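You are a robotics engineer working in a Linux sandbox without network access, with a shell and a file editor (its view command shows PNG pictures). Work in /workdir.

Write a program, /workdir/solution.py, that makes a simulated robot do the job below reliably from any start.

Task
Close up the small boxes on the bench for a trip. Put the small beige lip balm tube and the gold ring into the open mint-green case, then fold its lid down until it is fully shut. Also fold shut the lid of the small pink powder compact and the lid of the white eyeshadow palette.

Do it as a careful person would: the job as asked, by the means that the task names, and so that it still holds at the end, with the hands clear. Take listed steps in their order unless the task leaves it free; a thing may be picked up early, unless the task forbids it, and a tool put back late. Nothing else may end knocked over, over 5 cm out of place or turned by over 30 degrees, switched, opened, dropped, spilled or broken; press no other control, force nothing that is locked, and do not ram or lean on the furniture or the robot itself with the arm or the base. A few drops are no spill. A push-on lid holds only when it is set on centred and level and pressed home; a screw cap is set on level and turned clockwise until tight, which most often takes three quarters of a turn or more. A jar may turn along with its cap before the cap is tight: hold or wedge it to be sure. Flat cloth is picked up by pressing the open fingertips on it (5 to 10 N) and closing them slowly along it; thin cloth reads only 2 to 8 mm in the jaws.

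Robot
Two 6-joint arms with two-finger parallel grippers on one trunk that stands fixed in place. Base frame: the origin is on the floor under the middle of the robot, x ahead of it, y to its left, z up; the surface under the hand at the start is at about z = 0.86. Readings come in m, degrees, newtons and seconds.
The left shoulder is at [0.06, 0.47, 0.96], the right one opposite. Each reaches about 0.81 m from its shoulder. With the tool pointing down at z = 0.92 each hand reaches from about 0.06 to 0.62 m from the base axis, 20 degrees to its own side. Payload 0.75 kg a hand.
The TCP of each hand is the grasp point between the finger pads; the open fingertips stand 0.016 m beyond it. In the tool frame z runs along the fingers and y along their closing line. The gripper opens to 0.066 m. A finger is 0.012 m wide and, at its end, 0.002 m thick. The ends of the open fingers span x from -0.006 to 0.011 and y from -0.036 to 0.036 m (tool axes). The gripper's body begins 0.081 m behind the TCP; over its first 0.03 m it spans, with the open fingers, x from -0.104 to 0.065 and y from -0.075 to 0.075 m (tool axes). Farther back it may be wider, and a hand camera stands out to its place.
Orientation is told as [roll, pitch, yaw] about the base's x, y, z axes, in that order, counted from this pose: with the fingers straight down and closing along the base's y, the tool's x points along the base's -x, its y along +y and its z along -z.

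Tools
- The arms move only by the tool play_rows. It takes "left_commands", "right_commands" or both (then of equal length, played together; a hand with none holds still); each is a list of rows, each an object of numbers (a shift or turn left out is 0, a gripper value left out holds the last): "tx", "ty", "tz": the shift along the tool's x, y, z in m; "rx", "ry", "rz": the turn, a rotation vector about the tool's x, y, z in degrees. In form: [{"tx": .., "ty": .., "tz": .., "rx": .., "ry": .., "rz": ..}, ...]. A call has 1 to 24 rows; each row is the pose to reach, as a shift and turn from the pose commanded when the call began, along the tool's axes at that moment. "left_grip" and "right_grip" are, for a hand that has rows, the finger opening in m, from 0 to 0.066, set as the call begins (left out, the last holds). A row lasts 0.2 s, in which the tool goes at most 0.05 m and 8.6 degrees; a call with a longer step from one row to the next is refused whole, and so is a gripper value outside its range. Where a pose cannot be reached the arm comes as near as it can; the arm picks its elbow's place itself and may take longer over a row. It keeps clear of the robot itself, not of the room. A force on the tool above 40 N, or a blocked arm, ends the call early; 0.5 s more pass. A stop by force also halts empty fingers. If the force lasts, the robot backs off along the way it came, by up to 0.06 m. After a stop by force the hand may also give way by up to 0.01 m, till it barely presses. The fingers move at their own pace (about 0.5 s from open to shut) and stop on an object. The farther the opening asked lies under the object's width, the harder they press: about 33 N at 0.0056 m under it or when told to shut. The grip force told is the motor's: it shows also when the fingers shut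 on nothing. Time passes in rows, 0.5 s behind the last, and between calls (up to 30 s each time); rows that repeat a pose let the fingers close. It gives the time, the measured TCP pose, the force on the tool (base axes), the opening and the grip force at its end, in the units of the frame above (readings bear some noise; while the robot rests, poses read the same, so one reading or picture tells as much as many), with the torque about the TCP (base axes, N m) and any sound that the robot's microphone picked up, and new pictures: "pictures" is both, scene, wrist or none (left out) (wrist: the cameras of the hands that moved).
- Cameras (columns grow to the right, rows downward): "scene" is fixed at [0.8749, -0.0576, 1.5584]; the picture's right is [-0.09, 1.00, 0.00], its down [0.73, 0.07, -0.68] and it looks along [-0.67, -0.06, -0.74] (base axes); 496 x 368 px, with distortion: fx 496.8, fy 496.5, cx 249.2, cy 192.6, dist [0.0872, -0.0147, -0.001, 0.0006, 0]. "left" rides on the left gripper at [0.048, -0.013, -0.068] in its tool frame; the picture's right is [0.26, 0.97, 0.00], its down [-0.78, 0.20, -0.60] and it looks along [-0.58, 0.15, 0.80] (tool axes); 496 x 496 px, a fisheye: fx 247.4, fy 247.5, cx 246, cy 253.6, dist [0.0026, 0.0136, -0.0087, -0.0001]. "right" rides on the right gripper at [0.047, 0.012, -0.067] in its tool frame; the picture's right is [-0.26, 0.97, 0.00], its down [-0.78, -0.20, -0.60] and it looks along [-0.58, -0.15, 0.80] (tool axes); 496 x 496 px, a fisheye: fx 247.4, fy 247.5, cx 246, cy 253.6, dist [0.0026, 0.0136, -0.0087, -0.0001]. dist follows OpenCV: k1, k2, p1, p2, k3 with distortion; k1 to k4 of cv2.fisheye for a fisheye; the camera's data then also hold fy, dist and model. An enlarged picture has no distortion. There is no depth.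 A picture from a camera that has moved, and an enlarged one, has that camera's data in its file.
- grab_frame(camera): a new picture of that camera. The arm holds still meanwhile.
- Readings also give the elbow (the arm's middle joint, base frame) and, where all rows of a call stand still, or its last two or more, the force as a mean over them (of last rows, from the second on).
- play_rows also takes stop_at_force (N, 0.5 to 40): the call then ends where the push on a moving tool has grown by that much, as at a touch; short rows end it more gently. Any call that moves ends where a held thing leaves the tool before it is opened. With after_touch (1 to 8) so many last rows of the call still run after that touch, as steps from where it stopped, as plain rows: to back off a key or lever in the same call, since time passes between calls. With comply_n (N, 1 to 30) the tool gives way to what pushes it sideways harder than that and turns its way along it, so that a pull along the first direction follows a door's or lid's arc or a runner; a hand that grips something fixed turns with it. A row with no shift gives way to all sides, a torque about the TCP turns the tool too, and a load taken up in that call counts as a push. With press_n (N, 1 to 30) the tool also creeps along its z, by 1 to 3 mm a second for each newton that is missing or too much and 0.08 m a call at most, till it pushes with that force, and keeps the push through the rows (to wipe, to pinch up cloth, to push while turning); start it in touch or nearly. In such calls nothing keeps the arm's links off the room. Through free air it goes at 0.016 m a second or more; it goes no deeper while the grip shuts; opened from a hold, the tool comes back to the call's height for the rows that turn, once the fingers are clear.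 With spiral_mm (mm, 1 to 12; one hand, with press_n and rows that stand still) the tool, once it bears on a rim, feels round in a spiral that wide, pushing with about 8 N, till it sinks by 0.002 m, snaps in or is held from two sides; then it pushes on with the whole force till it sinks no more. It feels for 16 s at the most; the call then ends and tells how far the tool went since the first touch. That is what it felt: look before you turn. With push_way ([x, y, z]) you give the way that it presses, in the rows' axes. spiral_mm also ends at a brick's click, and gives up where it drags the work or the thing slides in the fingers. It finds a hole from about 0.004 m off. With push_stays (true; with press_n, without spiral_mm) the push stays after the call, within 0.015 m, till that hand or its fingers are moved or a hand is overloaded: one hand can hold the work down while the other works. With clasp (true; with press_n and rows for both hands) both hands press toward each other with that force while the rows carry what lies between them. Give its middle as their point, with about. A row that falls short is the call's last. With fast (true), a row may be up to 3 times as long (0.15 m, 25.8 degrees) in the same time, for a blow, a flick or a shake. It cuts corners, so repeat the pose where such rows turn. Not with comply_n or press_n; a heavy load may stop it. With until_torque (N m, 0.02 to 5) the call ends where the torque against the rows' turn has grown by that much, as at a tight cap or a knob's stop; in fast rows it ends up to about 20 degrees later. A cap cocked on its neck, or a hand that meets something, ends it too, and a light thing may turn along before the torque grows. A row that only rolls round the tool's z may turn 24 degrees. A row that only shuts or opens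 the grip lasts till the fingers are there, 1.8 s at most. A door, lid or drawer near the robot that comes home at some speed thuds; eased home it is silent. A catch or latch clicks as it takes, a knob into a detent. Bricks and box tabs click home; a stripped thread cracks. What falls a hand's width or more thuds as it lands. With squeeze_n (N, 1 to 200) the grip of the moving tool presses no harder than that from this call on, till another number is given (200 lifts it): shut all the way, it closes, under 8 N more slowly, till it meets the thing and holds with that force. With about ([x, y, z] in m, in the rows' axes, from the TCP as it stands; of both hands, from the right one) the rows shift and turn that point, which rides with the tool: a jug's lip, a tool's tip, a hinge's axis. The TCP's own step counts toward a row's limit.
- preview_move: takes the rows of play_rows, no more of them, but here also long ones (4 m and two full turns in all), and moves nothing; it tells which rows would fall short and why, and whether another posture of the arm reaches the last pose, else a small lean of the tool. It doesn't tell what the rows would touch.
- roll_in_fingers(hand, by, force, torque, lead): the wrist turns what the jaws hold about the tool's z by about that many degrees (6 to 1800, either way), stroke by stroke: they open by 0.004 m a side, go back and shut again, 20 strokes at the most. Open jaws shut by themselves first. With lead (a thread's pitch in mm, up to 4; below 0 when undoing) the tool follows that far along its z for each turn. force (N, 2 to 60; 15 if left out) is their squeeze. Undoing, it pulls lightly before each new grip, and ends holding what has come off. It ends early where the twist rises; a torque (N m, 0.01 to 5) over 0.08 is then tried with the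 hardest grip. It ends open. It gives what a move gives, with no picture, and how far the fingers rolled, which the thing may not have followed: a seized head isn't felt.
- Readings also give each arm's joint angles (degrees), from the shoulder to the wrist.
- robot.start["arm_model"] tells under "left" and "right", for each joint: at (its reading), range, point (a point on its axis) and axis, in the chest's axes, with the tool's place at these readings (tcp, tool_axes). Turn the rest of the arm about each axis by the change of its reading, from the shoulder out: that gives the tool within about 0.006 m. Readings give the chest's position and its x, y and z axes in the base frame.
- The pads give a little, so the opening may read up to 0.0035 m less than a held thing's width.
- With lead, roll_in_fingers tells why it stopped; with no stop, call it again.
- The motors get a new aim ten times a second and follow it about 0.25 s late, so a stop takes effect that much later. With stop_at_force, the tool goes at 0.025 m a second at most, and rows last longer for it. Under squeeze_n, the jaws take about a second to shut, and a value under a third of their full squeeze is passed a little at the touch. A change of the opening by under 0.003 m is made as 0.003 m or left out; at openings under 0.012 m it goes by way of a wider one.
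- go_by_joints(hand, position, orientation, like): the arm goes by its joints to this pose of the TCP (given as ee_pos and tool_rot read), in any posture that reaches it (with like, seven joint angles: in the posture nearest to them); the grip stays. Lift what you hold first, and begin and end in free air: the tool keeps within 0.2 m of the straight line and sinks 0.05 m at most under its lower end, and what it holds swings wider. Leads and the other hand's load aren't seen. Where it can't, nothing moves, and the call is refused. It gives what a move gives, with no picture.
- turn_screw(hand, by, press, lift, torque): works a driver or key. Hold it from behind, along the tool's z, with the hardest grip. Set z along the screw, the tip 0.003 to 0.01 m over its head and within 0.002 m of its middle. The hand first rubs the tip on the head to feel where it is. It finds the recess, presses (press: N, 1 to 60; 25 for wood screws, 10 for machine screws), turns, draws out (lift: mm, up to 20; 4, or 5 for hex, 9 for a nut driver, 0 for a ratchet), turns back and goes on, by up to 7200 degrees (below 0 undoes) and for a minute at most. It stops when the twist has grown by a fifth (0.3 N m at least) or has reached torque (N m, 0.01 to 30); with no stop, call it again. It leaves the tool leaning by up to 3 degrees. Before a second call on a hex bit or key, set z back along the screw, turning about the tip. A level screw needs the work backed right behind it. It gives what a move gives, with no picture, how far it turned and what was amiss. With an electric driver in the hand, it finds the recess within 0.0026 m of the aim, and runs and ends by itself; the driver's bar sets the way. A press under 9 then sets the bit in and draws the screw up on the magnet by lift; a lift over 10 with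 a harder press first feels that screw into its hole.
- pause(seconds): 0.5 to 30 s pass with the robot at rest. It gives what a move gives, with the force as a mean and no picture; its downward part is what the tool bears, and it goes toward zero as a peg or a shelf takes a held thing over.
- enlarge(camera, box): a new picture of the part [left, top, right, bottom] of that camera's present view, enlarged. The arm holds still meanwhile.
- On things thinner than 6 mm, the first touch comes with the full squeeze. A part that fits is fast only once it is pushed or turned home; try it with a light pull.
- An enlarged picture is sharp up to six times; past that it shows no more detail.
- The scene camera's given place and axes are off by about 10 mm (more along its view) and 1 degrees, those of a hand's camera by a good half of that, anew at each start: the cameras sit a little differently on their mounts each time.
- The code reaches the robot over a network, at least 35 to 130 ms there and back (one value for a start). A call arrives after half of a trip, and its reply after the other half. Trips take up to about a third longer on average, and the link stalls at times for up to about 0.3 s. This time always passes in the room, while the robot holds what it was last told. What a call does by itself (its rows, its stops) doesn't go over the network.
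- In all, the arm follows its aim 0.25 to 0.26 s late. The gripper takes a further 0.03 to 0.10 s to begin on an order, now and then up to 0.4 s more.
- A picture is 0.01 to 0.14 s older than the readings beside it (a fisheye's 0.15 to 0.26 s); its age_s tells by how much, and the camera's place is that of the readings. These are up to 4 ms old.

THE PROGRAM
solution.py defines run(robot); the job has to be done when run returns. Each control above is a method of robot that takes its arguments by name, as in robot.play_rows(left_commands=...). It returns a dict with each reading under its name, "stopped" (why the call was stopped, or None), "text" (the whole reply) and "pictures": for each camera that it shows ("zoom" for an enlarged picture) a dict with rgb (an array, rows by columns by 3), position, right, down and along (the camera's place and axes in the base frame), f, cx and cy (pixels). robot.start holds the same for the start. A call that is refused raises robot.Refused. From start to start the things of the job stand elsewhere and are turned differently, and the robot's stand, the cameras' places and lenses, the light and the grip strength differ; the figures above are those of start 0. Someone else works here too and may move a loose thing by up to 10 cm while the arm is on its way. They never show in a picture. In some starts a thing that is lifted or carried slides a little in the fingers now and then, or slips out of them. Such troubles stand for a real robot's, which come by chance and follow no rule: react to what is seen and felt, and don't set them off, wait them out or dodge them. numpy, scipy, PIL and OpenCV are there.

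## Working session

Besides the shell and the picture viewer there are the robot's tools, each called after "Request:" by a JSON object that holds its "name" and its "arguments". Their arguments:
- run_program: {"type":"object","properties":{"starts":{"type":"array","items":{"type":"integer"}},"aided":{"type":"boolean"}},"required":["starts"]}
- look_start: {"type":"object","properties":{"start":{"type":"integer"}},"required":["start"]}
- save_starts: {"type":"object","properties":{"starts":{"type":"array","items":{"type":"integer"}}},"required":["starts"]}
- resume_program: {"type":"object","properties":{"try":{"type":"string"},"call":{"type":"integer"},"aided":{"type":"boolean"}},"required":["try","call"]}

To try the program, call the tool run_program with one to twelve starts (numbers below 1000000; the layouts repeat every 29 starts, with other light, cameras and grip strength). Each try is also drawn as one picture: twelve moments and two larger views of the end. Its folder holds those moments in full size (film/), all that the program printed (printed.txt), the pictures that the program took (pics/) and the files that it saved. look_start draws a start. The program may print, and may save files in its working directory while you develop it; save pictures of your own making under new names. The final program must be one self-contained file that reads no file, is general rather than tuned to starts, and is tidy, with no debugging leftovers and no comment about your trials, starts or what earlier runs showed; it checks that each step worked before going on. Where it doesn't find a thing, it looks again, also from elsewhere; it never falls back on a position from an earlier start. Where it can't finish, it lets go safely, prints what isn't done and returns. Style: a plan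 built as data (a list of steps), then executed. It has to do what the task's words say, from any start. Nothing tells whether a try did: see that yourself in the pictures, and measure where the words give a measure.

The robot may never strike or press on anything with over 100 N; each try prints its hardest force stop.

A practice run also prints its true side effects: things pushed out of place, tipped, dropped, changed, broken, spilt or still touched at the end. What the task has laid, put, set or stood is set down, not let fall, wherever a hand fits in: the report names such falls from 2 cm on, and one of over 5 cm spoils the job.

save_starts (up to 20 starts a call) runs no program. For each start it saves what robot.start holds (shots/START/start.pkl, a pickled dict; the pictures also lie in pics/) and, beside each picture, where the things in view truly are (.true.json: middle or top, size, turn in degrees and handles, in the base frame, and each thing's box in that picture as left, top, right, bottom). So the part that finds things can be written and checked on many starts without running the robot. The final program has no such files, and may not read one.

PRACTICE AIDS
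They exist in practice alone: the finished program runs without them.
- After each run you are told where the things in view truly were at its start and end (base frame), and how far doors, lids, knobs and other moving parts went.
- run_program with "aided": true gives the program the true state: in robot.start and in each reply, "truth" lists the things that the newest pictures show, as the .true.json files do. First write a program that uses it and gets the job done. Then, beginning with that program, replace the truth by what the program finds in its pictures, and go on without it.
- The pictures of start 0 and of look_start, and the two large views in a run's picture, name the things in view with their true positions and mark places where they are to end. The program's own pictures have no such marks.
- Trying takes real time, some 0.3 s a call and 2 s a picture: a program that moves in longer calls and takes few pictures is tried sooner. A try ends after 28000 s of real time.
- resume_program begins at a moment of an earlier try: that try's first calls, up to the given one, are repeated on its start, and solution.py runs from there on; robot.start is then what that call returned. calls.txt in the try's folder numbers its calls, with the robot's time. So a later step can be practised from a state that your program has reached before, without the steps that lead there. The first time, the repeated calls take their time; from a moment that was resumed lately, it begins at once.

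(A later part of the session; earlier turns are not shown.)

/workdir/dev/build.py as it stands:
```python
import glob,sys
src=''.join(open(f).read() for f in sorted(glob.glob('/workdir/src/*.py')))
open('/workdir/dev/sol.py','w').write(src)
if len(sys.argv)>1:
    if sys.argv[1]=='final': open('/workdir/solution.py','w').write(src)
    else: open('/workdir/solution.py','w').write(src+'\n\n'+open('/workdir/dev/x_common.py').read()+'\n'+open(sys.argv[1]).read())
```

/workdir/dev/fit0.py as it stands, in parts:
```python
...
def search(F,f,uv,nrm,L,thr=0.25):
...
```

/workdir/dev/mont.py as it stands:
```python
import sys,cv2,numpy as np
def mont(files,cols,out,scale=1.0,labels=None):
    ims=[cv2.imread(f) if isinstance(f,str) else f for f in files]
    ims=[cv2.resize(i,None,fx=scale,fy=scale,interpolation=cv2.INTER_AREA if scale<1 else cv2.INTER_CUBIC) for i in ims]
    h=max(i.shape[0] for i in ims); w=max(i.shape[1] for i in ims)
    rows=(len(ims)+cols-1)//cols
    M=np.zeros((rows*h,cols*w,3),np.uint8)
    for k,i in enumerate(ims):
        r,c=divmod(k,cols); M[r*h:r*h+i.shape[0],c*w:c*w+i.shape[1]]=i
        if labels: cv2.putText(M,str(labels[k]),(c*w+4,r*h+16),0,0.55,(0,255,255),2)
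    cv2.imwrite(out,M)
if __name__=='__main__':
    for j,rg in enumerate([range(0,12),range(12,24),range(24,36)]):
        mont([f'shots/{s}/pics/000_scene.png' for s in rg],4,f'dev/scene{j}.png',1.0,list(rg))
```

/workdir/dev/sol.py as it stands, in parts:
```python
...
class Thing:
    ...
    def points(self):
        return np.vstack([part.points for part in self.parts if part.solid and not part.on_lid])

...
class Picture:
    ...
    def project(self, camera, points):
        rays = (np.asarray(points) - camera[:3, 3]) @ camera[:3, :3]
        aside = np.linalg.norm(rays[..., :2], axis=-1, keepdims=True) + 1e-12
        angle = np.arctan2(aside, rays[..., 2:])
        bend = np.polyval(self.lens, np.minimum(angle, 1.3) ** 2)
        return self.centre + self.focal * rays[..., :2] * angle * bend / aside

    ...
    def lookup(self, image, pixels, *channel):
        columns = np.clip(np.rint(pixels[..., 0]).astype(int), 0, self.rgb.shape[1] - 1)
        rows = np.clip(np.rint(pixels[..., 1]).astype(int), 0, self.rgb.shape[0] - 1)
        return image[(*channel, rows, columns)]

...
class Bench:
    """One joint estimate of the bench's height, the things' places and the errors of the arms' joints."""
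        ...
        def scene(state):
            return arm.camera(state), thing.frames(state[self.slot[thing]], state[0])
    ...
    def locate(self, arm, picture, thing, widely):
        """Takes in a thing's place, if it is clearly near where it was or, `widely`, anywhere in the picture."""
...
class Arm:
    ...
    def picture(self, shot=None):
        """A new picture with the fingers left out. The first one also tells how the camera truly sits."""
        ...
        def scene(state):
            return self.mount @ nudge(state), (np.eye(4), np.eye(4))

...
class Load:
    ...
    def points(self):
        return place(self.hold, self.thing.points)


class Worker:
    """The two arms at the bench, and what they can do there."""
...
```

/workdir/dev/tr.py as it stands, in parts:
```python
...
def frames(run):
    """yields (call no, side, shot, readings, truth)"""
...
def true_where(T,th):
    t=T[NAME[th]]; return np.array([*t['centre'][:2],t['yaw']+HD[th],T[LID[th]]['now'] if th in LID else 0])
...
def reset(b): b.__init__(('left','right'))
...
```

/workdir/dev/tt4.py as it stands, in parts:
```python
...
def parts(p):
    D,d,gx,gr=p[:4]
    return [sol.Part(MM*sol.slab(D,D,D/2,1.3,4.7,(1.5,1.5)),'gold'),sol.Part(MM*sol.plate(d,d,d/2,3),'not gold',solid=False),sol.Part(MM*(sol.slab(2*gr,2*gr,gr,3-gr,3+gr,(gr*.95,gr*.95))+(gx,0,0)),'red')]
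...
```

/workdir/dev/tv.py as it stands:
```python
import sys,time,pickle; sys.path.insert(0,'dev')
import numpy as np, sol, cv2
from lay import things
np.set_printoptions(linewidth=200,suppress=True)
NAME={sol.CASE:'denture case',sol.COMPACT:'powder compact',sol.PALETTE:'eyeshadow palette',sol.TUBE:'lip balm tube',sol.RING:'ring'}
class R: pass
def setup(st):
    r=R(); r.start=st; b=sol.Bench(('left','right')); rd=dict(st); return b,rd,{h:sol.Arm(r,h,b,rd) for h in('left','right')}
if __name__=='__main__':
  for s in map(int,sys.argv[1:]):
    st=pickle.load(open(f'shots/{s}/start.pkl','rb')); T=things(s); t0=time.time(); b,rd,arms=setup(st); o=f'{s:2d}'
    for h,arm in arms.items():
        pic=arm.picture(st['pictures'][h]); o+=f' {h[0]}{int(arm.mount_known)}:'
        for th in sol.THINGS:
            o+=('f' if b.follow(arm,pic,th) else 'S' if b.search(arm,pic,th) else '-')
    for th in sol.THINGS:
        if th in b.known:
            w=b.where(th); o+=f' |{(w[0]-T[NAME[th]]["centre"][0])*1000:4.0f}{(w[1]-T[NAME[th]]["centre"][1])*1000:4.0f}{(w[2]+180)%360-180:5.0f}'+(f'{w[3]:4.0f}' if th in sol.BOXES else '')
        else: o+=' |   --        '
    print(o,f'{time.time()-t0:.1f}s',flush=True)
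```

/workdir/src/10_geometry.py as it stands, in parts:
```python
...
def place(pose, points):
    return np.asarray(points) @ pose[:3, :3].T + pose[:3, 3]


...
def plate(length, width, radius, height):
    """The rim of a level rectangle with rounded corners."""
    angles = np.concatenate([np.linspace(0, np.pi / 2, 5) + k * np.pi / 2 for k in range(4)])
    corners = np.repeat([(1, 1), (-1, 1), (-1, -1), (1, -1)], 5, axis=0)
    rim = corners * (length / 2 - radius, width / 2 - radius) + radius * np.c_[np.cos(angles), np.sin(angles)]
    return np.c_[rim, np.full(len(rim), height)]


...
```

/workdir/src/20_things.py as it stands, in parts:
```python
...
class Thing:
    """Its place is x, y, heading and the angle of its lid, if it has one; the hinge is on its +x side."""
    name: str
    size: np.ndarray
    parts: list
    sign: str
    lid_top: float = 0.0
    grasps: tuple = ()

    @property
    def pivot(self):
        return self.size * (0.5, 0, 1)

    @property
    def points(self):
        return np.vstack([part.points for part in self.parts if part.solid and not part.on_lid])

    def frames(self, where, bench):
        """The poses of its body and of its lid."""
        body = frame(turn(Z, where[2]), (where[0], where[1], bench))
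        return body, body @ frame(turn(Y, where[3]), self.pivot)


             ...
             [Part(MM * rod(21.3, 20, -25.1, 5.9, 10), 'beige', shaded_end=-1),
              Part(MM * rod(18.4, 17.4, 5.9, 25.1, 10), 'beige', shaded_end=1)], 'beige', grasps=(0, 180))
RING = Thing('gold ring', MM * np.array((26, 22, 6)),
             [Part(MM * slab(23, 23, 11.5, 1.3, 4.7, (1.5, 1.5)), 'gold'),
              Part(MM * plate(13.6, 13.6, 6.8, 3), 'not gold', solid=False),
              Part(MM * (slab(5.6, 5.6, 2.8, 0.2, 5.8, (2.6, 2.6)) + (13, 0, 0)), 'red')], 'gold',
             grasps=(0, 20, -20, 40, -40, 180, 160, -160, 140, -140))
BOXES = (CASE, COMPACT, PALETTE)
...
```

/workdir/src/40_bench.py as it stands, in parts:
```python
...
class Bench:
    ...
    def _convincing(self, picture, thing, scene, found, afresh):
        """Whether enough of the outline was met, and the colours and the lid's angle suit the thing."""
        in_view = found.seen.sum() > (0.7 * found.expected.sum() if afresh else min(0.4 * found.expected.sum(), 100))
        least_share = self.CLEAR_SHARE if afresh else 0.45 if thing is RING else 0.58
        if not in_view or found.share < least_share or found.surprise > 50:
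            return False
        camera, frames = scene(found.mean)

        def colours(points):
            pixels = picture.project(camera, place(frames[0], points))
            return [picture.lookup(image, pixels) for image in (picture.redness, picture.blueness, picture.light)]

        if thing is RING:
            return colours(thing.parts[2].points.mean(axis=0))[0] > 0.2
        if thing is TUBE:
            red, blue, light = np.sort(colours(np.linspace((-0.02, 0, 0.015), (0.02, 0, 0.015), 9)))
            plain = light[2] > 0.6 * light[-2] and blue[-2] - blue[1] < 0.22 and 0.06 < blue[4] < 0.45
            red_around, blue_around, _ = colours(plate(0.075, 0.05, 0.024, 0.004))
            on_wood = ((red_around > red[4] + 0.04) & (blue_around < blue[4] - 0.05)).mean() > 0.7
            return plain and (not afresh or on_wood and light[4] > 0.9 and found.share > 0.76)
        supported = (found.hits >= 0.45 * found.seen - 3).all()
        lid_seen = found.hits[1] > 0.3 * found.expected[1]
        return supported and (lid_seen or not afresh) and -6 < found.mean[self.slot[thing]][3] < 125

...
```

```bash
cd /workdir && cat > dev/ringf.py <<'EOF'
"""features of fresh ring candidates in all logged pictures"""
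import sys; sys.path.insert(0,'dev')
from tr import *
rows=[]
def conv(s,picture,thing,scene,found,afresh):
    if found.share>0.45 and found.seen.sum()>0.7*found.expected.sum() and found.surprise<50:
        camera,fr=scene(found.mean)
        def colours(points):
            px=picture.project(camera,sol.place(fr[0],points)); return np.array([picture.lookup(i,px) for i in (picture.redness,picture.blueness,picture.light)])
        e=found.mean[s.slot[thing]]-W
        good=np.linalg.norm(e[:2])<0.045
        rows.append(dict(run=RUN,k=K,good=good,share=found.share,n=found.seen.sum(),hits=found.hits,seen=found.seen,stone=colours(thing.parts[2].points.mean(axis=0)),hole=colours(sol.plate(0.004,0.004,0.002,0.003)),around=colours(sol.plate(0.046,0.046,0.023,0.003)),e=e))
    return False
sol.Bench._convincing=conv
for RUN in sys.argv[2:]:
    for K,b,arm,shot,T in frames(RUN):
        reset(b); pic=arm.picture(shot); W=true_where(T,sol.RING); b.locate(arm,pic,sol.RING,True)
pickle.dump(rows,open(sys.argv[1],'wb'))
EOF
cat > dev/ringg.py <<'EOF'
import pickle,glob,numpy as np
R=sum((pickle.load(open(f,'rb')) for f in glob.glob('dev/rf?.pkl')),[])
best={}
for r in R:
    if r['stone'][0]<=0.2: continue
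    key=(r['run'],r['k'],r['good'],0 if r['good'] else tuple((r['e'][:2]/0.03).round()))
    if key not in best or r['share']>best[key]['share']: best[key]=r
R=list(best.values())
def feats(r):
    ra,ba,la=r['around']; 
    return dict(share=r['share'],n=r['n'],stone=r['stone'][0],s0=r['hits'][0]/r['seen'][0],s1=r['hits'][1]/max(r['seen'][1],1),s2=r['hits'][2]/max(r['seen'][2],1),wood=((abs(ra)<.2)&(abs(ba)<.2)&(la>.4)).mean(),even=((abs(ra-np.median(ra))<.1)&(abs(ba-np.median(ba))<.12)).mean())
F=[feats(r) for r in R]
for g in (True,False):
    print(g,sum(r['good']==g for r in R))
    for k in F[0]: print('  ',k,np.percentile([f[k] for f,r in zip(F,R) if r['good']==g],[0,3,10,25,50,90,97,100]).round(2))
print('false')
for f,r in zip(F,R):
    if not r['good'] and f['share']>.5 and f['even']>.6: print(r['run'][5:],r['k'],{k:round(float(v),2) for k,v in f.items()})
print('true weak',[(r['run'][5:],r['k'],round(float(f['share']),2),int(f['n']),float(f['even'])) for f,r in zip(F,R) if r['good'] and (f['share']<.6 or f['even']<.8)])
EOF
export OMP_NUM_THREADS=1 OPENBLAS_NUM_THREADS=1
(python3 dev/ringf.py dev/rf1.pkl runs/007_start{0,3,5,7} runs/018_start{0,16} & python3 dev/ringf.py dev/rf2.pkl runs/007_start{11,16,18,22} runs/018_start1; wait); python3 dev/ringg.py
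```

```text
True 87
   share [0.53 0.61 0.69 0.79 0.84 0.92 0.95 0.96]
   n [ 22.    28.16  32.    36.5   39.    63.    86.26 109.  ]
   stone [0.21 0.24 0.35 0.44 0.61 0.79 0.86 0.91]
   s0 [0.5  0.68 0.75 0.8  0.85 0.94 0.95 0.97]
   s1 [0.22 0.51 0.63 0.77 0.86 1.   1.   1.  ]
   s2 [0.   0.33 0.4  0.54 0.75 1.   1.   1.  ]
   wood [0.   0.   0.36 1.   1.   1.   1.   1.  ]
   even [0.6  0.75 0.85 1.   1.   1.   1.   1.  ]
False 4
   share [0.51 0.52 0.53 0.55 0.57 0.66 0.68 0.69]
   n [26.   26.54 27.8  30.5  32.5  35.8  36.64 37.  ]
   stone [0.21 0.22 0.22 0.22 0.23 0.26 0.26 0.26]
   s0 [0.44 0.45 0.46 0.49 0.6  0.71 0.71 0.71]
   s1 [0.3  0.32 0.36 0.45 0.57 0.68 0.69 0.7 ]
   s2 [0.33 0.36 0.41 0.53 0.7  0.94 0.98 1.  ]
   wood [0.9 0.9 0.9 0.9 0.9 0.9 0.9 0.9]
   even [0.8  0.8  0.82 0.84 0.85 0.88 0.9  0.9 ]
false
007_start11 14 {'share': 0.56, 'n': 32.0, 'stone': 0.24, 's0': 0.71, 's1': 0.3, 's2': 0.6, 'wood': 0.9, 'even': 0.8}
007_start16 6 {'share': 0.69, 'n': 26.0, 'stone': 0.21, 's0': 0.71, 's1': 0.5, 's2': 1.0, 'wood': 0.9, 'even': 0.85}
007_start16 14 {'share': 0.51, 'n': 37.0, 'stone': 0.26, 's0': 0.5, 's1': 0.64, 's2': 0.33, 'wood': 0.9, 'even': 0.85}
018_start16 167 {'share': 0.58, 'n': 33.0, 'stone': 0.23, 's0': 0.44, 's1': 0.7, 's2': 0.8, 'wood': 0.9, 'even': 0.9}
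true weak [('007_start22', 32, 0.53, 36, 1.0), ('018_start1', 17, 0.78, 37, 0.75), ('018_start1', 46, 0.84, 38, 0.75), ('018_start1', 59, 0.81, 37, 0.75), ('018_start1', 61, 0.84, 37, 0.7), ('018_start1', 105, 0.84, 37, 0.75), ('018_start0', 15, 0.76, 34, 0.6), ('018_start0', 54, 0.59, 76, 1.0)]
```

```bash
cd /workdir && python3 - <<'EOF'
p='src/40_bench.py'; s=open(p).read()
s=s.replace("""        least_share = self.CLEAR_SHARE if afresh else 0.45 if thing is RING else 0.58
        if not in_view or found.share < least_share or found.surprise > 50:
""","""        if not in_view or found.share < thing.least_shares[afresh] or found.surprise > 50:
""")
s=s.replace("""            return colours(thing.parts[2].points.mean(axis=0))[0] > 0.2
""","""            stone = colours(thing.parts[2].points.mean(axis=0))[0]
            return stone > max(0.2, afresh - found.share)
""")
s=s.replace(" and light[4] > 0.9 and found.share > 0.76)"," and light[4] > 0.9)")
open(p,'w').write(s)
p='src/20_things.py'; s=open(p).read()
s=s.replace('''    """Its place is x, y, heading and the angle of its lid, if it has one; the hinge is on its +x side."""''','''    """Its place is x, y, heading and the angle of its lid, if it has one; the hinge is on its +x side.

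    `least_shares` tells how much of its outline must show where it is expected, and how much anywhere else.
    """''')
s=s.replace("    grasps: tuple = ()\n","    grasps: tuple = ()\n    least_shares: tuple = (0.58, 0.72)\n")
s=s.replace("""shaded_end=1)], 'beige', grasps=(0, 180))""","""shaded_end=1)], 'beige',
             grasps=(0, 180), least_shares=(0.58, 0.76))""")
s=s.replace("180, 160, -160, 140, -140))","180, 160, -160, 140, -140), least_shares=(0.45, 0.55))")
open(p,'w').write(s)
p='src/40_bench.py'; s=open(p).read()
s=s.replace("stone > max(0.2, afresh - found.share)","stone > 0.2 and (not afresh or stone + found.share > 1)"); open(p,'w').write(s)
EOF
python3 dev/build.py dev/x0.py
```

```text
(no output)
```

Request:
{"name": "run_program", "arguments": {"starts": [1,4,6,8,9,10], "aided": true}}

```text
start 1: the program ran to its end; ended at 300 s after 202 calls; force stops 0; side effects: none; picture: runs/019_start1/film.png
truly, at the start (base frame, m): lip balm tube middle [0.25, -0.182, 0.87], turned -90.0 degrees; denture case middle [0.35, -0.1, 0.88], turned -90.0 degrees; ring middle [0.258, -0.02, 0.863], turned -90.0 degrees; denture case lid middle [0.398, -0.1, 0.938], turned to 100.0 degrees (shut 0.0, open 105.0); pink powder compact lid middle [0.389, -0.3, 0.901], turned to 100.0 degrees (shut 0.0, open 115.0); white eyeshadow palette lid middle [0.394, 0.1, 0.905], turned to 100.0 degrees (shut 0.0, open 115.0); powder compact middle [0.35, -0.3, 0.865], turned -90.0 degrees; eyeshadow palette middle [0.35, 0.1, 0.865], turned -90.0 degrees; gel brush middle [0.475, -0.345, 0.865], turned -86.0 degrees; measuring jug middle [0.518, -0.171, 0.925], turned -120.0 degrees; honey wax tin middle [0.571, -0.344, 0.89], turned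 -110.0 degrees; straightening brush middle [0.499, 0.075, 0.877], turned -84.0 degrees; nail tip stand middle [0.5, -0.52, 0.873], turned -90.0 degrees; nail gel pot middle [0.63, -0.425, 0.871], turned -90.0 degrees; nail tip stand middle [0.59, -0.51, 0.873], turned -86.0 degrees; buffing bit middle [0.503, -0.605, 0.871], turned to 0.0 degrees (shut 0.0, open 360.0)
truly, at the end (base frame, m): denture case middle [0.345, -0.099, 0.88], turned -93.0 degrees; denture case lid middle [0.344, -0.099, 0.904], turned to -0.0 degrees (shut 0.0, open 105.0); pink powder compact lid middle [0.332, -0.3, 0.873], turned to -0.0 degrees (shut 0.0, open 115.0); white eyeshadow palette lid middle [0.342, 0.101, 0.873], turned to -0.0 degrees (shut 0.0, open 115.0); powder compact middle [0.333, -0.3, 0.865], turned -88.0 degrees; curling wand middle [0.495, 0.435, 0.877], turned 93.0 degrees; gel brush middle [0.475, -0.345, 0.865], turned -86.0 degrees; nail tip stand middle [0.5, -0.52, 0.873], turned -90.0 degrees; buffing bit middle [0.503, -0.605, 0.871], turned to 0.0 degrees (shut 0.0, open 360.0); honey wax tin middle [0.571, -0.344, 0.89], turned -110.0 degrees; nail tip stand middle [0.59, -0.51, 0.873], turned -86.0 degrees; measuring jug middle [0.518, -0.171, 0.925], turned -120.0 degrees; eyeshadow palette middle [0.343, 0.101, 0.865], turned -89.0 degrees; nail gel pot middle [0.63, -0.425, 0.871], turned -90.0 degrees; straightening brush switch middle [0.494, 0.13, 0.89], slid to 0.0 (shut 0.0, open 0.012); hair dryer middle [0.553, 0.719, 0.898], turned -90.0 degrees
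truly, parts that move: denture case lid turns from 0 (shut) to 105 (open) degrees: 100 at the start, -0 to 100.3 on the way, -0 at the end; pink powder compact lid turns from 0 (shut) to 115 (open) degrees: 100 at the start, -0 to 100 on the way, -0 at the end; white eyeshadow palette lid turns from 0 (shut) to 115 (open) degrees: 100 at the start, -0 to 100.3 on the way, -0 at the end; buffing bit turns from 0 (shut) to 360 (open) degrees: 0 at the start, 0 to 0 on the way, 0 at the end; ultrasonic start button slides from 0 (shut) to 3 (open) mm: -0 at the start, -0 to -0 on the way, -0 at the end; straightening brush switch slides from 0 (shut) to 12 (open) mm: 0 at the start, 0 to 0 on the way, 0 at the end; nail buffer switch slides from 0 (shut) to 12 (open) mm: 0 at the start, 0 to 0 on the way, 0 at the end; curling wand switch slides from 0 (shut) to 12 (open) mm: -0 at the start, -0 to -0 on the way, -0 at the end
All done.

start 4: the program ran to its end; ended at 372 s after 220 calls; force stops 0; side effects: none; picture: runs/019_start4/film.png
truly, at the start (base frame, m): lip balm tube middle [0.25, -0.082, 0.87], turned -90.0 degrees; denture case middle [0.35, 0.0, 0.88], turned -90.0 degrees; ring middle [0.258, 0.08, 0.863], turned -90.0 degrees; denture case lid middle [0.398, 0.0, 0.938], turned to 100.0 degrees (shut 0.0, open 105.0); pink powder compact lid middle [0.389, -0.2, 0.901], turned to 100.0 degrees (shut 0.0, open 115.0); white eyeshadow palette lid middle [0.394, 0.2, 0.905], turned to 100.0 degrees (shut 0.0, open 115.0); eyeshadow palette middle [0.35, 0.2, 0.865], turned -90.0 degrees; powder compact middle [0.35, -0.2, 0.865], turned -90.0 degrees; gel brush middle [0.475, -0.245, 0.865], turned -86.0 degrees; straightening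 brush middle [0.5, 0.175, 0.877], turned -84.0 degrees; measuring jug middle [0.518, -0.071, 0.925], turned -120.0 degrees; honey wax tin middle [0.571, -0.244, 0.89], turned -110.0 degrees; pendant middle [0.605, 0.11, 0.864], turned 82.0 degrees; nail tip stand middle [0.5, -0.42, 0.873], turned -90.0 degrees; heated roller middle [0.6, 0.27, 0.891], turned -90.0 degrees; heated roller middle [0.62, 0.22, 0.891], turned -90.0 degrees
truly, at the end (base frame, m): denture case middle [0.35, 0.0, 0.88], turned -90.0 degrees; denture case lid middle [0.349, 0.0, 0.904], turned to -0.0 degrees (shut 0.0, open 105.0); pink powder compact lid middle [0.348, -0.198, 0.873], turned to -0.0 degrees (shut 0.0, open 115.0); white eyeshadow palette lid middle [0.344, 0.203, 0.873], turned to -0.0 degrees (shut 0.0, open 115.0); curling wand middle [0.495, 0.535, 0.877], turned 93.0 degrees; eyeshadow palette middle [0.345, 0.203, 0.865], turned -91.0 degrees; nail tip stand middle [0.5, -0.42, 0.873], turned -90.0 degrees; buffing bit middle [0.503, -0.505, 0.871], turned to 0.0 degrees (shut 0.0, open 360.0); powder compact middle [0.349, -0.198, 0.865], turned -89.0 degrees; straightening brush switch middle [0.494, 0.23, 0.89], slid to 0.0 (shut 0.0, open 0.012); nail buffer middle [0.489, -0.585, 0.872], turned 80.0 degrees; gel brush middle [0.475, -0.245, 0.865], turned -86.0 degrees; nail tip stand middle [0.59, -0.41, 0.873], turned -86.0 degrees; nail polish cap middle [0.58, -0.61, 0.919], turned -74.0 degrees; heated roller middle [0.6, 0.27, 0.891], turned -90.0 degrees; straightening brush middle [0.5, 0.175, 0.877], turned -84.0 degrees
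truly, parts that move: denture case lid turns from 0 (shut) to 105 (open) degrees: 100 at the start, -0 to 100.1 on the way, -0 at the end; pink powder compact lid turns from 0 (shut) to 115 (open) degrees: 100 at the start, -0 to 100 on the way, -0 at the end; white eyeshadow palette lid turns from 0 (shut) to 115 (open) degrees: 100 at the start, -0 to 100 on the way, -0 at the end; ultrasonic start button slides from 0 (shut) to 3 (open) mm: -0 at the start, -0 to -0 on the way, -0 at the end; buffing bit turns from 0 (shut) to 360 (open) degrees: 0 at the start, 0 to 0 on the way, 0 at the end; nail buffer switch slides from 0 (shut) to 12 (open) mm: 0 at the start, 0 to 0 on the way, 0 at the end; straightening brush switch slides from 0 (shut) to 12 (open) mm: 0 at the start, 0 to 0 on the way, 0 at the end; curling wand switch slides from 0 (shut) to 12 (open) mm: -0 at the start, -0 to -0 on the way, -0 at the end
All done.

start 6: the program ran to its end; ended at 335 s after 214 calls; force stops 0; side effects: none; picture: runs/019_start6/film.png
truly, at the start (base frame, m): lip balm tube middle [0.25, -0.132, 0.87], turned -90.0 degrees; denture case middle [0.35, -0.05, 0.88], turned -90.0 degrees; ring middle [0.258, 0.03, 0.863], turned -90.0 degrees; denture case lid middle [0.398, -0.05, 0.938], turned to 100.0 degrees (shut 0.0, open 105.0); pink powder compact lid middle [0.389, -0.25, 0.901], turned to 100.0 degrees (shut 0.0, open 115.0); white eyeshadow palette lid middle [0.394, 0.15, 0.905], turned to 100.0 degrees (shut 0.0, open 115.0); powder compact middle [0.35, -0.25, 0.865], turned -90.0 degrees; eyeshadow palette middle [0.35, 0.15, 0.865], turned -90.0 degrees; measuring jug middle [0.518, -0.12, 0.925], turned -120.0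 degrees; straightening brush middle [0.499, 0.125, 0.877], turned -84.0 degrees; gel brush middle [0.475, -0.295, 0.865], turned -86.0 degrees; honey wax tin middle [0.571, -0.294, 0.89], turned -110.0 degrees; pendant middle [0.605, 0.06, 0.864], turned 82.0 degrees; heated roller middle [0.62, 0.17, 0.891], turned -90.0 degrees; heated roller middle [0.6, 0.22, 0.891], turned -90.0 degrees; nail tip stand middle [0.5, -0.47, 0.873], turned -90.0 degrees
truly, at the end (base frame, m): denture case middle [0.346, -0.044, 0.88], turned -89.0 degrees; denture case lid middle [0.345, -0.044, 0.904], turned to -0.0 degrees (shut 0.0, open 105.0); pink powder compact lid middle [0.346, -0.249, 0.873], turned to -0.0 degrees (shut 0.0, open 115.0); white eyeshadow palette lid middle [0.348, 0.152, 0.873], turned to -0.0 degrees (shut 0.0, open 115.0); powder compact middle [0.347, -0.249, 0.865], turned -90.0 degrees; curling wand middle [0.495, 0.485, 0.877], turned 93.0 degrees; nail tip stand middle [0.5, -0.47, 0.873], turned -90.0 degrees; gel brush middle [0.475, -0.295, 0.865], turned -86.0 degrees; buffing bit middle [0.503, -0.555, 0.871], turned to 0.0 degrees (shut 0.0, open 360.0); eyeshadow palette middle [0.349, 0.152, 0.865], turned -90.0 degrees; nail buffer middle [0.489, -0.635, 0.872], turned 80.0 degrees; straightening brush switch middle [0.494, 0.18, 0.89], slid to 0.0 (shut 0.0, open 0.012); nail tip stand middle [0.59, -0.46, 0.873], turned -86.0 degrees; honey wax tin middle [0.571, -0.294, 0.89], turned -110.0 degrees; nail polish cap middle [0.61, -0.61, 0.919], turned -91.0 degrees; nail polish cap middle [0.58, -0.66, 0.919], turned -74.0 degrees
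truly, parts that move: denture case lid turns from 0 (shut) to 105 (open) degrees: 100 at the start, -0 to 100.1 on the way, -0 at the end; pink powder compact lid turns from 0 (shut) to 115 (open) degrees: 100 at the start, -0 to 100 on the way, -0 at the end; white eyeshadow palette lid turns from 0 (shut) to 115 (open) degrees: 100 at the start, -0 to 100 on the way, -0 at the end; ultrasonic start button slides from 0 (shut) to 3 (open) mm: -0 at the start, -0 to -0 on the way, -0 at the end; curling wand switch slides from 0 (shut) to 12 (open) mm: -0 at the start, -0 to -0 on the way, -0 at the end; straightening brush switch slides from 0 (shut) to 12 (open) mm: 0 at the start, 0 to 0 on the way, 0 at the end; buffing bit turns from 0 (shut) to 360 (open) degrees: 0 at the start, 0 to 0 on the way, 0 at the end; ultrasonic cleaner lid turns from 0 (shut) to 100 (open) degrees: -0 at the start, -0 to -0 on the way, -0 at the end
All done.

start 8: the program ran to its end; ended at 323 s after 204 calls; force stops 0; side effects: none; picture: runs/019_start8/film.png
truly, at the start (base frame, m): lip balm tube middle [0.25, -0.132, 0.87], turned -90.0 degrees; denture case middle [0.35, -0.05, 0.88], turned -90.0 degrees; ring middle [0.258, 0.03, 0.863], turned -90.0 degrees; denture case lid middle [0.398, -0.05, 0.938], turned to 100.0 degrees (shut 0.0, open 105.0); pink powder compact lid middle [0.389, -0.25, 0.901], turned to 100.0 degrees (shut 0.0, open 115.0); white eyeshadow palette lid middle [0.394, 0.15, 0.905], turned to 100.0 degrees (shut 0.0, open 115.0); powder compact middle [0.35, -0.25, 0.865], turned -90.0 degrees; eyeshadow palette middle [0.35, 0.15, 0.865], turned -90.0 degrees; measuring jug middle [0.518, -0.12, 0.925], turned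 -120.0 degrees; gel brush middle [0.475, -0.295, 0.865], turned -86.0 degrees; straightening brush middle [0.499, 0.125, 0.877], turned -84.0 degrees; honey wax tin middle [0.571, -0.294, 0.89], turned -110.0 degrees; pendant middle [0.605, 0.06, 0.864], turned 82.0 degrees; nail tip stand middle [0.5, -0.47, 0.873], turned -90.0 degrees; heated roller middle [0.62, 0.17, 0.891], turned -90.0 degrees; ultrasonic start button middle [0.677, -0.09, 0.887], slid to -0.0 (shut 0.0, open 0.003)
truly, at the end (base frame, m): denture case middle [0.346, -0.055, 0.88], turned -90.0 degrees; denture case lid middle [0.345, -0.055, 0.904], turned to -0.0 degrees (shut 0.0, open 105.0); pink powder compact lid middle [0.341, -0.249, 0.873], turned to -0.0 degrees (shut 0.0, open 115.0); white eyeshadow palette lid middle [0.342, 0.15, 0.873], turned to -0.0 degrees (shut 0.0, open 115.0); powder compact middle [0.342, -0.249, 0.865], turned -89.0 degrees; curling wand middle [0.495, 0.485, 0.877], turned 93.0 degrees; nail tip stand middle [0.5, -0.47, 0.873], turned -90.0 degrees; gel brush middle [0.475, -0.295, 0.865], turned -86.0 degrees; buffing bit middle [0.503, -0.555, 0.871], turned to 0.0 degrees (shut 0.0, open 360.0); eyeshadow palette middle [0.343, 0.15, 0.865], turned -90.0 degrees; nail buffer middle [0.489, -0.635, 0.872], turned 80.0 degrees; straightening brush switch middle [0.494, 0.18, 0.89], slid to 0.0 (shut 0.0, open 0.012); nail tip stand middle [0.59, -0.46, 0.873], turned -86.0 degrees; honey wax tin middle [0.571, -0.294, 0.89], turned -110.0 degrees; nail gel pot middle [0.63, -0.375, 0.871], turned -90.0 degrees; nail polish cap middle [0.61, -0.61, 0.919], turned -91.0 degrees
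truly, parts that move: denture case lid turns from 0 (shut) to 105 (open) degrees: 100 at the start, -0 to 100.1 on the way, -0 at the end; pink powder compact lid turns from 0 (shut) to 115 (open) degrees: 100 at the start, -0 to 100.2 on the way, -0 at the end; white eyeshadow palette lid turns from 0 (shut) to 115 (open) degrees: 100 at the start, -0 to 100 on the way, -0 at the end; ultrasonic start button slides from 0 (shut) to 3 (open) mm: -0 at the start, -0 to -0 on the way, -0 at the end; straightening brush switch slides from 0 (shut) to 12 (open) mm: 0 at the start, 0 to 0 on the way, 0 at the end; buffing bit turns from 0 (shut) to 360 (open) degrees: 0 at the start, 0 to 0 on the way, 0 at the end; nail buffer switch slides from 0 (shut) to 12 (open) mm: 0 at the start, 0 to 0 on the way, 0 at the end; ultrasonic cleaner lid turns from 0 (shut) to 100 (open) degrees: -0 at the start, -0 to -0 on the way, -0 at the end
All done.

start 9: the program ran to its end; ended at 321 s after 210 calls; force stops 0; side effects: none; picture: runs/019_start9/film.png
truly, at the start (base frame, m): lip balm tube middle [0.3, -0.082, 0.87], turned -90.0 degrees; denture case middle [0.4, 0.0, 0.88], turned -90.0 degrees; ring middle [0.308, 0.08, 0.863], turned -90.0 degrees; denture case lid middle [0.448, 0.0, 0.938], turned to 100.0 degrees (shut 0.0, open 105.0); pink powder compact lid middle [0.439, -0.2, 0.901], turned to 100.0 degrees (shut 0.0, open 115.0); white eyeshadow palette lid middle [0.444, 0.2, 0.905], turned to 100.0 degrees (shut 0.0, open 115.0); eyeshadow palette middle [0.4, 0.2, 0.865], turned -90.0 degrees; powder compact middle [0.4, -0.2, 0.865], turned -90.0 degrees; measuring jug middle [0.568, -0.071, 0.925], turned -120.0 degrees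; straightening brush middle [0.55, 0.175, 0.877], turned -84.0 degrees; straightening brush switch middle [0.544, 0.23, 0.89], slid to 0.0 (shut 0.0, open 0.012); gel brush middle [0.525, -0.245, 0.865], turned -86.0 degrees; honey wax tin middle [0.621, -0.244, 0.89], turned -110.0 degrees; pendant middle [0.655, 0.11, 0.864], turned 82.0 degrees
truly, at the end (base frame, m): denture case middle [0.399, 0.003, 0.88], turned -89.0 degrees; denture case lid middle [0.398, 0.003, 0.904], turned to -0.0 degrees (shut 0.0, open 105.0); pink powder compact lid middle [0.397, -0.199, 0.873], turned to -0.0 degrees (shut 0.0, open 115.0); white eyeshadow palette lid middle [0.399, 0.199, 0.873], turned to -0.0 degrees (shut 0.0, open 115.0); powder compact middle [0.398, -0.199, 0.865], turned -89.0 degrees; eyeshadow palette middle [0.4, 0.199, 0.865], turned -90.0 degrees; nail tip stand middle [0.55, -0.42, 0.873], turned -90.0 degrees; curling wand middle [0.545, 0.535, 0.877], turned 93.0 degrees; buffing bit middle [0.553, -0.505, 0.871], turned to 0.0 degrees (shut 0.0, open 360.0); gel brush middle [0.525, -0.245, 0.865], turned -86.0 degrees; nail buffer middle [0.539, -0.585, 0.872], turned 80.0 degrees; straightening brush switch middle [0.544, 0.23, 0.89], slid to 0.0 (shut 0.0, open 0.012); nail tip stand middle [0.64, -0.41, 0.873], turned -86.0 degrees; nail polish cap middle [0.63, -0.61, 0.919], turned -74.0 degrees; nail polish cap middle [0.66, -0.56, 0.919], turned -91.0 degrees; straightening brush middle [0.55, 0.175, 0.877], turned -84.0 degrees
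truly, parts that move: denture case lid turns from 0 (shut) to 105 (open) degrees: 100 at the start, -0 to 100.1 on the way, -0 at the end; pink powder compact lid turns from 0 (shut) to 115 (open) degrees: 100 at the start, -0 to 100.4 on the way, -0 at the end; white eyeshadow palette lid turns from 0 (shut) to 115 (open) degrees: 100 at the start, -0 to 100 on the way, -0 at the end; straightening brush switch slides from 0 (shut) to 12 (open) mm: 0 at the start, 0 to 0 on the way, 0 at the end; wax warmer dial turns from 0 (shut) to 140 (open) degrees: 0 at the start, 0 to 0 on the way, 0 at the end; buffing bit turns from 0 (shut) to 360 (open) degrees: 0 at the start, 0 to 0 on the way, 0 at the end; curling wand switch slides from 0 (shut) to 12 (open) mm: -0 at the start, -0 to -0 on the way, -0 at the end; nail buffer switch slides from 0 (shut) to 12 (open) mm: 0 at the start, 0 to 0 on the way, 0 at the end
All done.

start 10: the program ran to its end; ended at 359 s after 233 calls; force stops 0; side effects: none; picture: runs/019_start10/film.png
truly, at the start (base frame, m): lip balm tube middle [0.35, -0.132, 0.87], turned -90.0 degrees; denture case middle [0.45, -0.05, 0.88], turned -90.0 degrees; ring middle [0.358, 0.03, 0.863], turned -90.0 degrees; denture case lid middle [0.498, -0.05, 0.938], turned to 100.0 degrees (shut 0.0, open 105.0); pink powder compact lid middle [0.489, -0.25, 0.901], turned to 100.0 degrees (shut 0.0, open 115.0); white eyeshadow palette lid middle [0.494, 0.15, 0.905], turned to 100.0 degrees (shut 0.0, open 115.0); eyeshadow palette middle [0.45, 0.15, 0.865], turned -90.0 degrees; powder compact middle [0.45, -0.25, 0.865], turned -90.0 degrees; straightening brush switch middle [0.594, 0.18, 0.89], slid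 to 0.0 (shut 0.0, open 0.012); straightening brush middle [0.599, 0.125, 0.877], turned -84.0 degrees; gel brush middle [0.575, -0.295, 0.865], turned -86.0 degrees; measuring jug middle [0.618, -0.12, 0.925], turned -120.0 degrees; honey wax tin middle [0.671, -0.294, 0.89], turned -110.0 degrees
truly, at the end (base frame, m): denture case middle [0.449, -0.053, 0.88], turned -90.0 degrees; denture case lid middle [0.448, -0.053, 0.904], turned to -0.0 degrees (shut 0.0, open 105.0); pink powder compact lid middle [0.446, -0.25, 0.873], turned to -0.0 degrees (shut 0.0, open 115.0); white eyeshadow palette lid middle [0.448, 0.153, 0.873], turned to -0.0 degrees (shut 0.0, open 115.0); powder compact middle [0.447, -0.25, 0.865], turned -90.0 degrees; curling wand middle [0.595, 0.485, 0.877], turned 93.0 degrees; eyeshadow palette middle [0.449, 0.153, 0.865], turned -90.0 degrees; nail tip stand middle [0.6, -0.47, 0.873], turned -90.0 degrees; gel brush middle [0.575, -0.295, 0.865], turned -86.0 degrees; buffing bit middle [0.603, -0.555, 0.871], turned to 0.0 degrees (shut 0.0, open 360.0); nail buffer middle [0.589, -0.635, 0.872], turned 80.0 degrees; straightening brush switch middle [0.594, 0.18, 0.89], slid to 0.0 (shut 0.0, open 0.012)
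truly, parts that move: denture case lid turns from 0 (shut) to 105 (open) degrees: 100 at the start, -0 to 100.1 on the way, -0 at the end; pink powder compact lid turns from 0 (shut) to 115 (open) degrees: 100 at the start, -0 to 100 on the way, -0 at the end; white eyeshadow palette lid turns from 0 (shut) to 115 (open) degrees: 100 at the start, -0 to 100 on the way, -0 at the end; straightening brush switch slides from 0 (shut) to 12 (open) mm: 0 at the start, 0 to 0 on the way, 0 at the end; buffing bit turns from 0 (shut) to 360 (open) degrees: 0 at the start, 0 to 0 on the way, 0 at the end; curling wand switch slides from 0 (shut) to 12 (open) mm: -0 at the start, -0 to -0 on the way, -0 at the end; ultrasonic start button slides from 0 (shut) to 3 (open) mm: -0 at the start, -0 to -0 on the way, -0 at the end; nail buffer switch slides from 0 (shut) to 12 (open) mm: 0 at the start, 0 to 0 on the way, 0 at the end
All done.
```

```bash
cd /workdir
cat > dev/sm.py <<'EOF'
"""summary of runs: sm.py 'RUN*'"""
import sys,glob,re
for d in sorted(glob.glob('runs/'+sys.argv[1])):
    L=open(d+'/notes.txt').read().split('\n'); o=[]
    for l in L:
        if 'TROUBLE' in l or ' NO ' in l or ('*' in l and 'heard: click' not in l): o.append(l[:90])
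    clicks=[re.search(r'press (\d+)',l).group(1) for l in L if 'CLICK' in l]
    nclick=sum('heard: click' in l for l in L)
    holds=[l.split()[-1][2:] for l in L if ' hold ' in l]
    downs=[re.search(r'\[([^\]]*)\] open',l.split('off',1)[1]).group(1).split()[2] for l in L if ' down ' in l]
    low=[l.split('|')[0][:40] for l in L if ' look ' in l and ' ok ' in l and float(l.split(' ok ')[1][:4])<0.6]
    print(d[5:],'clicks',nclick,','.join(clicks),'holds',','.join(holds),'dz',','.join(downs),low or '')
    for l in o: print('     ',l)
EOF
python3 dev/sm.py '019*'
```

```text
019_start1 clicks 3 16,16,8 holds 0219,0219,0219,0218 dz -0.,-0.6,1.4,-0.8,-2.8,-0.6,-4.2 
019_start10 clicks 3 19,12,8 holds 0219,0219,0219,0219 dz 0.5,-0.2,1.9,-0.4,-1.7,-2.4,-3. 
      [4] look r dent NO 0.92F 9s h0.3 |powd 4 11 h1 lid 98.9/100.0 |lip  1 9 h-89 |ring -0 6 h1
      [8] look l dent NO 0.89F 7s h0.2 |eyes -6 7 h1 lid 99.1/100.0
      [12] look r dent NO 0.85F 3s h0.2
      [16] look l dent NO 0.89F 2s h0.5
      [20] look r dent NO 0.88F 2s h0.9
      [24] look l dent NO - 1s h0.9
019_start4 clicks 3 19,12 holds 0221,0221,0218,0216 dz -1.,-0.3,1.5,-0.5,-5.,-1.4 
      [4] look r dent NO 0.68F 8s h0.0 |powd 1 -1 h-2 lid 99.1/100.0
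      [16] look r lip  NO 0.78F 1s h-0.6
      [20] look l lip  NO 0.52F 1s h-0.2
      [24] look r lip  NO 0.65F 1s h-0.9
      [28] look l lip  NO 0.63F 1s h-0.0
019_start6 clicks 3 16,12,12 holds 022,0191,022,022 dz -0.5,-0.5,2.2,0.2,-1.2,-1.3,-3.7 
      [168] look r eyes NO 0.63F 4s h1.8
019_start8 clicks 3 16,8 holds 0219,0219,0217,0217 dz -2.4,-0.8,-0.3,-0.4,-3.,-0.9,-1.1 
019_start9 clicks 3 16,12,12 holds 0218,0218,0218,0218 dz 1.3,0.1,1.8,0.6,-0.4,-0.1,-0.7 
      [4] look r dent NO 0.84F 9s h0.4 |powd 3 3 h-2 lid 99.7/100.0 |lip  6 5 h-91 |ring 12 3 h1
```

```bash
cd /workdir && python3 dev/rl.py '019_start10:4,12' '019_start4:4,16,20' '019_start6:168' | awk '/^0/{n=0;print;next} {n++; if(n<=3)print}'; grep -n -A14 'hold 0.022' runs/019_start6/notes.txt | head -24
```

```text
019_start10:4,12 4 mint-green case False
     F False 0.92 [61, 42] [66, 46] [80, 81] 0.4 [0.451, -0.039, 0.893, -1.203]
     F False 0.88 [19, 34] [22, 38] [33, 65] 0.2 [0.585, -0.035, 177.866, 0.279]
     F False 0.41 [32, 7] [76, 20] [80, 74] 0.4 [0.453, -0.055, 89.991, -4.546]
019_start10:4,12 12 mint-green case False
     F False 0.85 [53, 13] [62, 16] [68, 63] 0.3 [0.446, -0.044, 1.427, -2.118]
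     F False 0.81 [63, 1] [76, 3] [76, 44] 0.2 [0.448, -0.042, 181.701, -0.418]
     F False 0.58 [36, 2] [54, 12] [59, 54] 3.3 [0.454, -0.045, 271.948, -2.787]
019_start4:4,16,20 4 mint-green case False
     F False 0.68 [51, 44] [88, 52] [88, 91] 1.1 [0.351, -0.006, -1.614, -0.812]
     F False 0.43 [51, 10] [73, 70] [73, 78] 4.1 [0.377, -0.001, 179.538, -5.948]
     F False 0.16 [7, 17] [78, 75] [78, 75] 0.9 [0.37, 0.011, 272.239, 2.385]
019_start4:4,16,20 16 lip balm tube False
     F False 0.62 [14, 18] [32, 20] [32, 20] 0.1 [0.252, -0.082, 269.142, 0.0]
     F False 0.65 [18, 15] [31, 20] [31, 20] 0.3 [0.251, -0.081, 84.254, 0.0]
     F False 0.56 [16, 9] [28, 17] [28, 17] 0.1 [0.341, -0.189, -3.202, 0.0]
019_start4:4,16,20 20 lip balm tube False
     F False 0.49 [11, 6] [22, 13] [22, 13] 0.1 [0.511, 0.199, 274.657, 0.0]
     F False 0.52 [10, 14] [28, 18] [28, 18] 0.1 [0.35, 0.2, 175.547, 0.0]
     F False 0.46 [14, 3] [23, 14] [23, 14] 0.2 [0.512, 0.201, 97.184, 0.0]
019_start6:168 168 white eyeshadow palette False
     F False 0.5 [1, 13, 27] [20, 29, 33] [57, 54, 72] 0.2 [0.343, 0.175, 0.788, 0.928]
     F False 0.63 [13, 4, 35] [42, 4, 36] [57, 53, 51] 2.6 [0.35, 0.167, 180.799, -3.109]
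     F False 0.42 [9, 2, 29] [40, 11, 44] [66, 67, 88] 0.0 [0.318, 0.129, 90.783, 0.178]
9:[25]   hold 0.022
10-[25]   stow: r () cost 0.9 awk 0.9
11-[26]   truth: lip balm tube [ 0.25  -0.132  0.87 ] -> [ 0.251 -0.132  0.917] yaw -90.0
12-[27]   truth: lip balm tube [ 0.251 -0.132  0.917] -> [ 0.353 -0.064  0.925] yaw 0.0
13-[27]   hold 0.0191
14-[28] look r dent ok 0.88 0s h1.8 |dent 3 2 h-0 lid 98.3/100.0
15-[28]   stow: r () cost 0.9 awk 0.9
16-[30]   truth: lip balm tube [ 0.353 -0.064  0.925] -> [ 0.351 -0.068  0.902] yaw 0.0
17-[31]   truth: lip balm tube [ 0.351 -0.068  0.902] -> [ 0.352 -0.067  0.887] yaw 0.0
18-[33]   truth: lip balm tube [ 0.352 -0.067  0.887] -> [ 0.352 -0.066  0.875] yaw 0.0
19-[34]   down r off [ 0.6  0.4 -0.5] open 0.0191
20-[35]   truth: denture case [ 0.35 -0.05  0.88] -> [ 0.351 -0.044  0.88 ] yaw -90.0
21-[36]   truth: lip balm tube [ 0.352 -0.066  0.875] -> [ 0.352 -0.058  0.874] yaw 1.0
22-[40] look r dent ok 0.95 4s h3.5 |dent 2 -4 h-0 lid 99.1/100.1
23-[40]   contents {'lip balm tube': -12}
--
31:[64]   hold 0.022
32-[64]   stow: r () cost 0.7 awk 0.7
33-[65]   truth: ring [0.258 0.03  0.863] -> [0.258 0.029 0.901] yaw -90.0
34-[66]   truth: ring [0.258 0.029 0.901] -> [0.26  0.029 0.913] yaw -91.0
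35-[67]   truth: ring [0.26  0.029 0.913] -> [ 0.349 -0.025  0.912] yaw -90.0
36:[67]   hold 0.022
37-[68] look r dent ok 0.78 0s h2.4 |dent -3 1 h0 lid 100.9/100.1
38-[68]   stow: r () cost 0.7 awk 0.7
```

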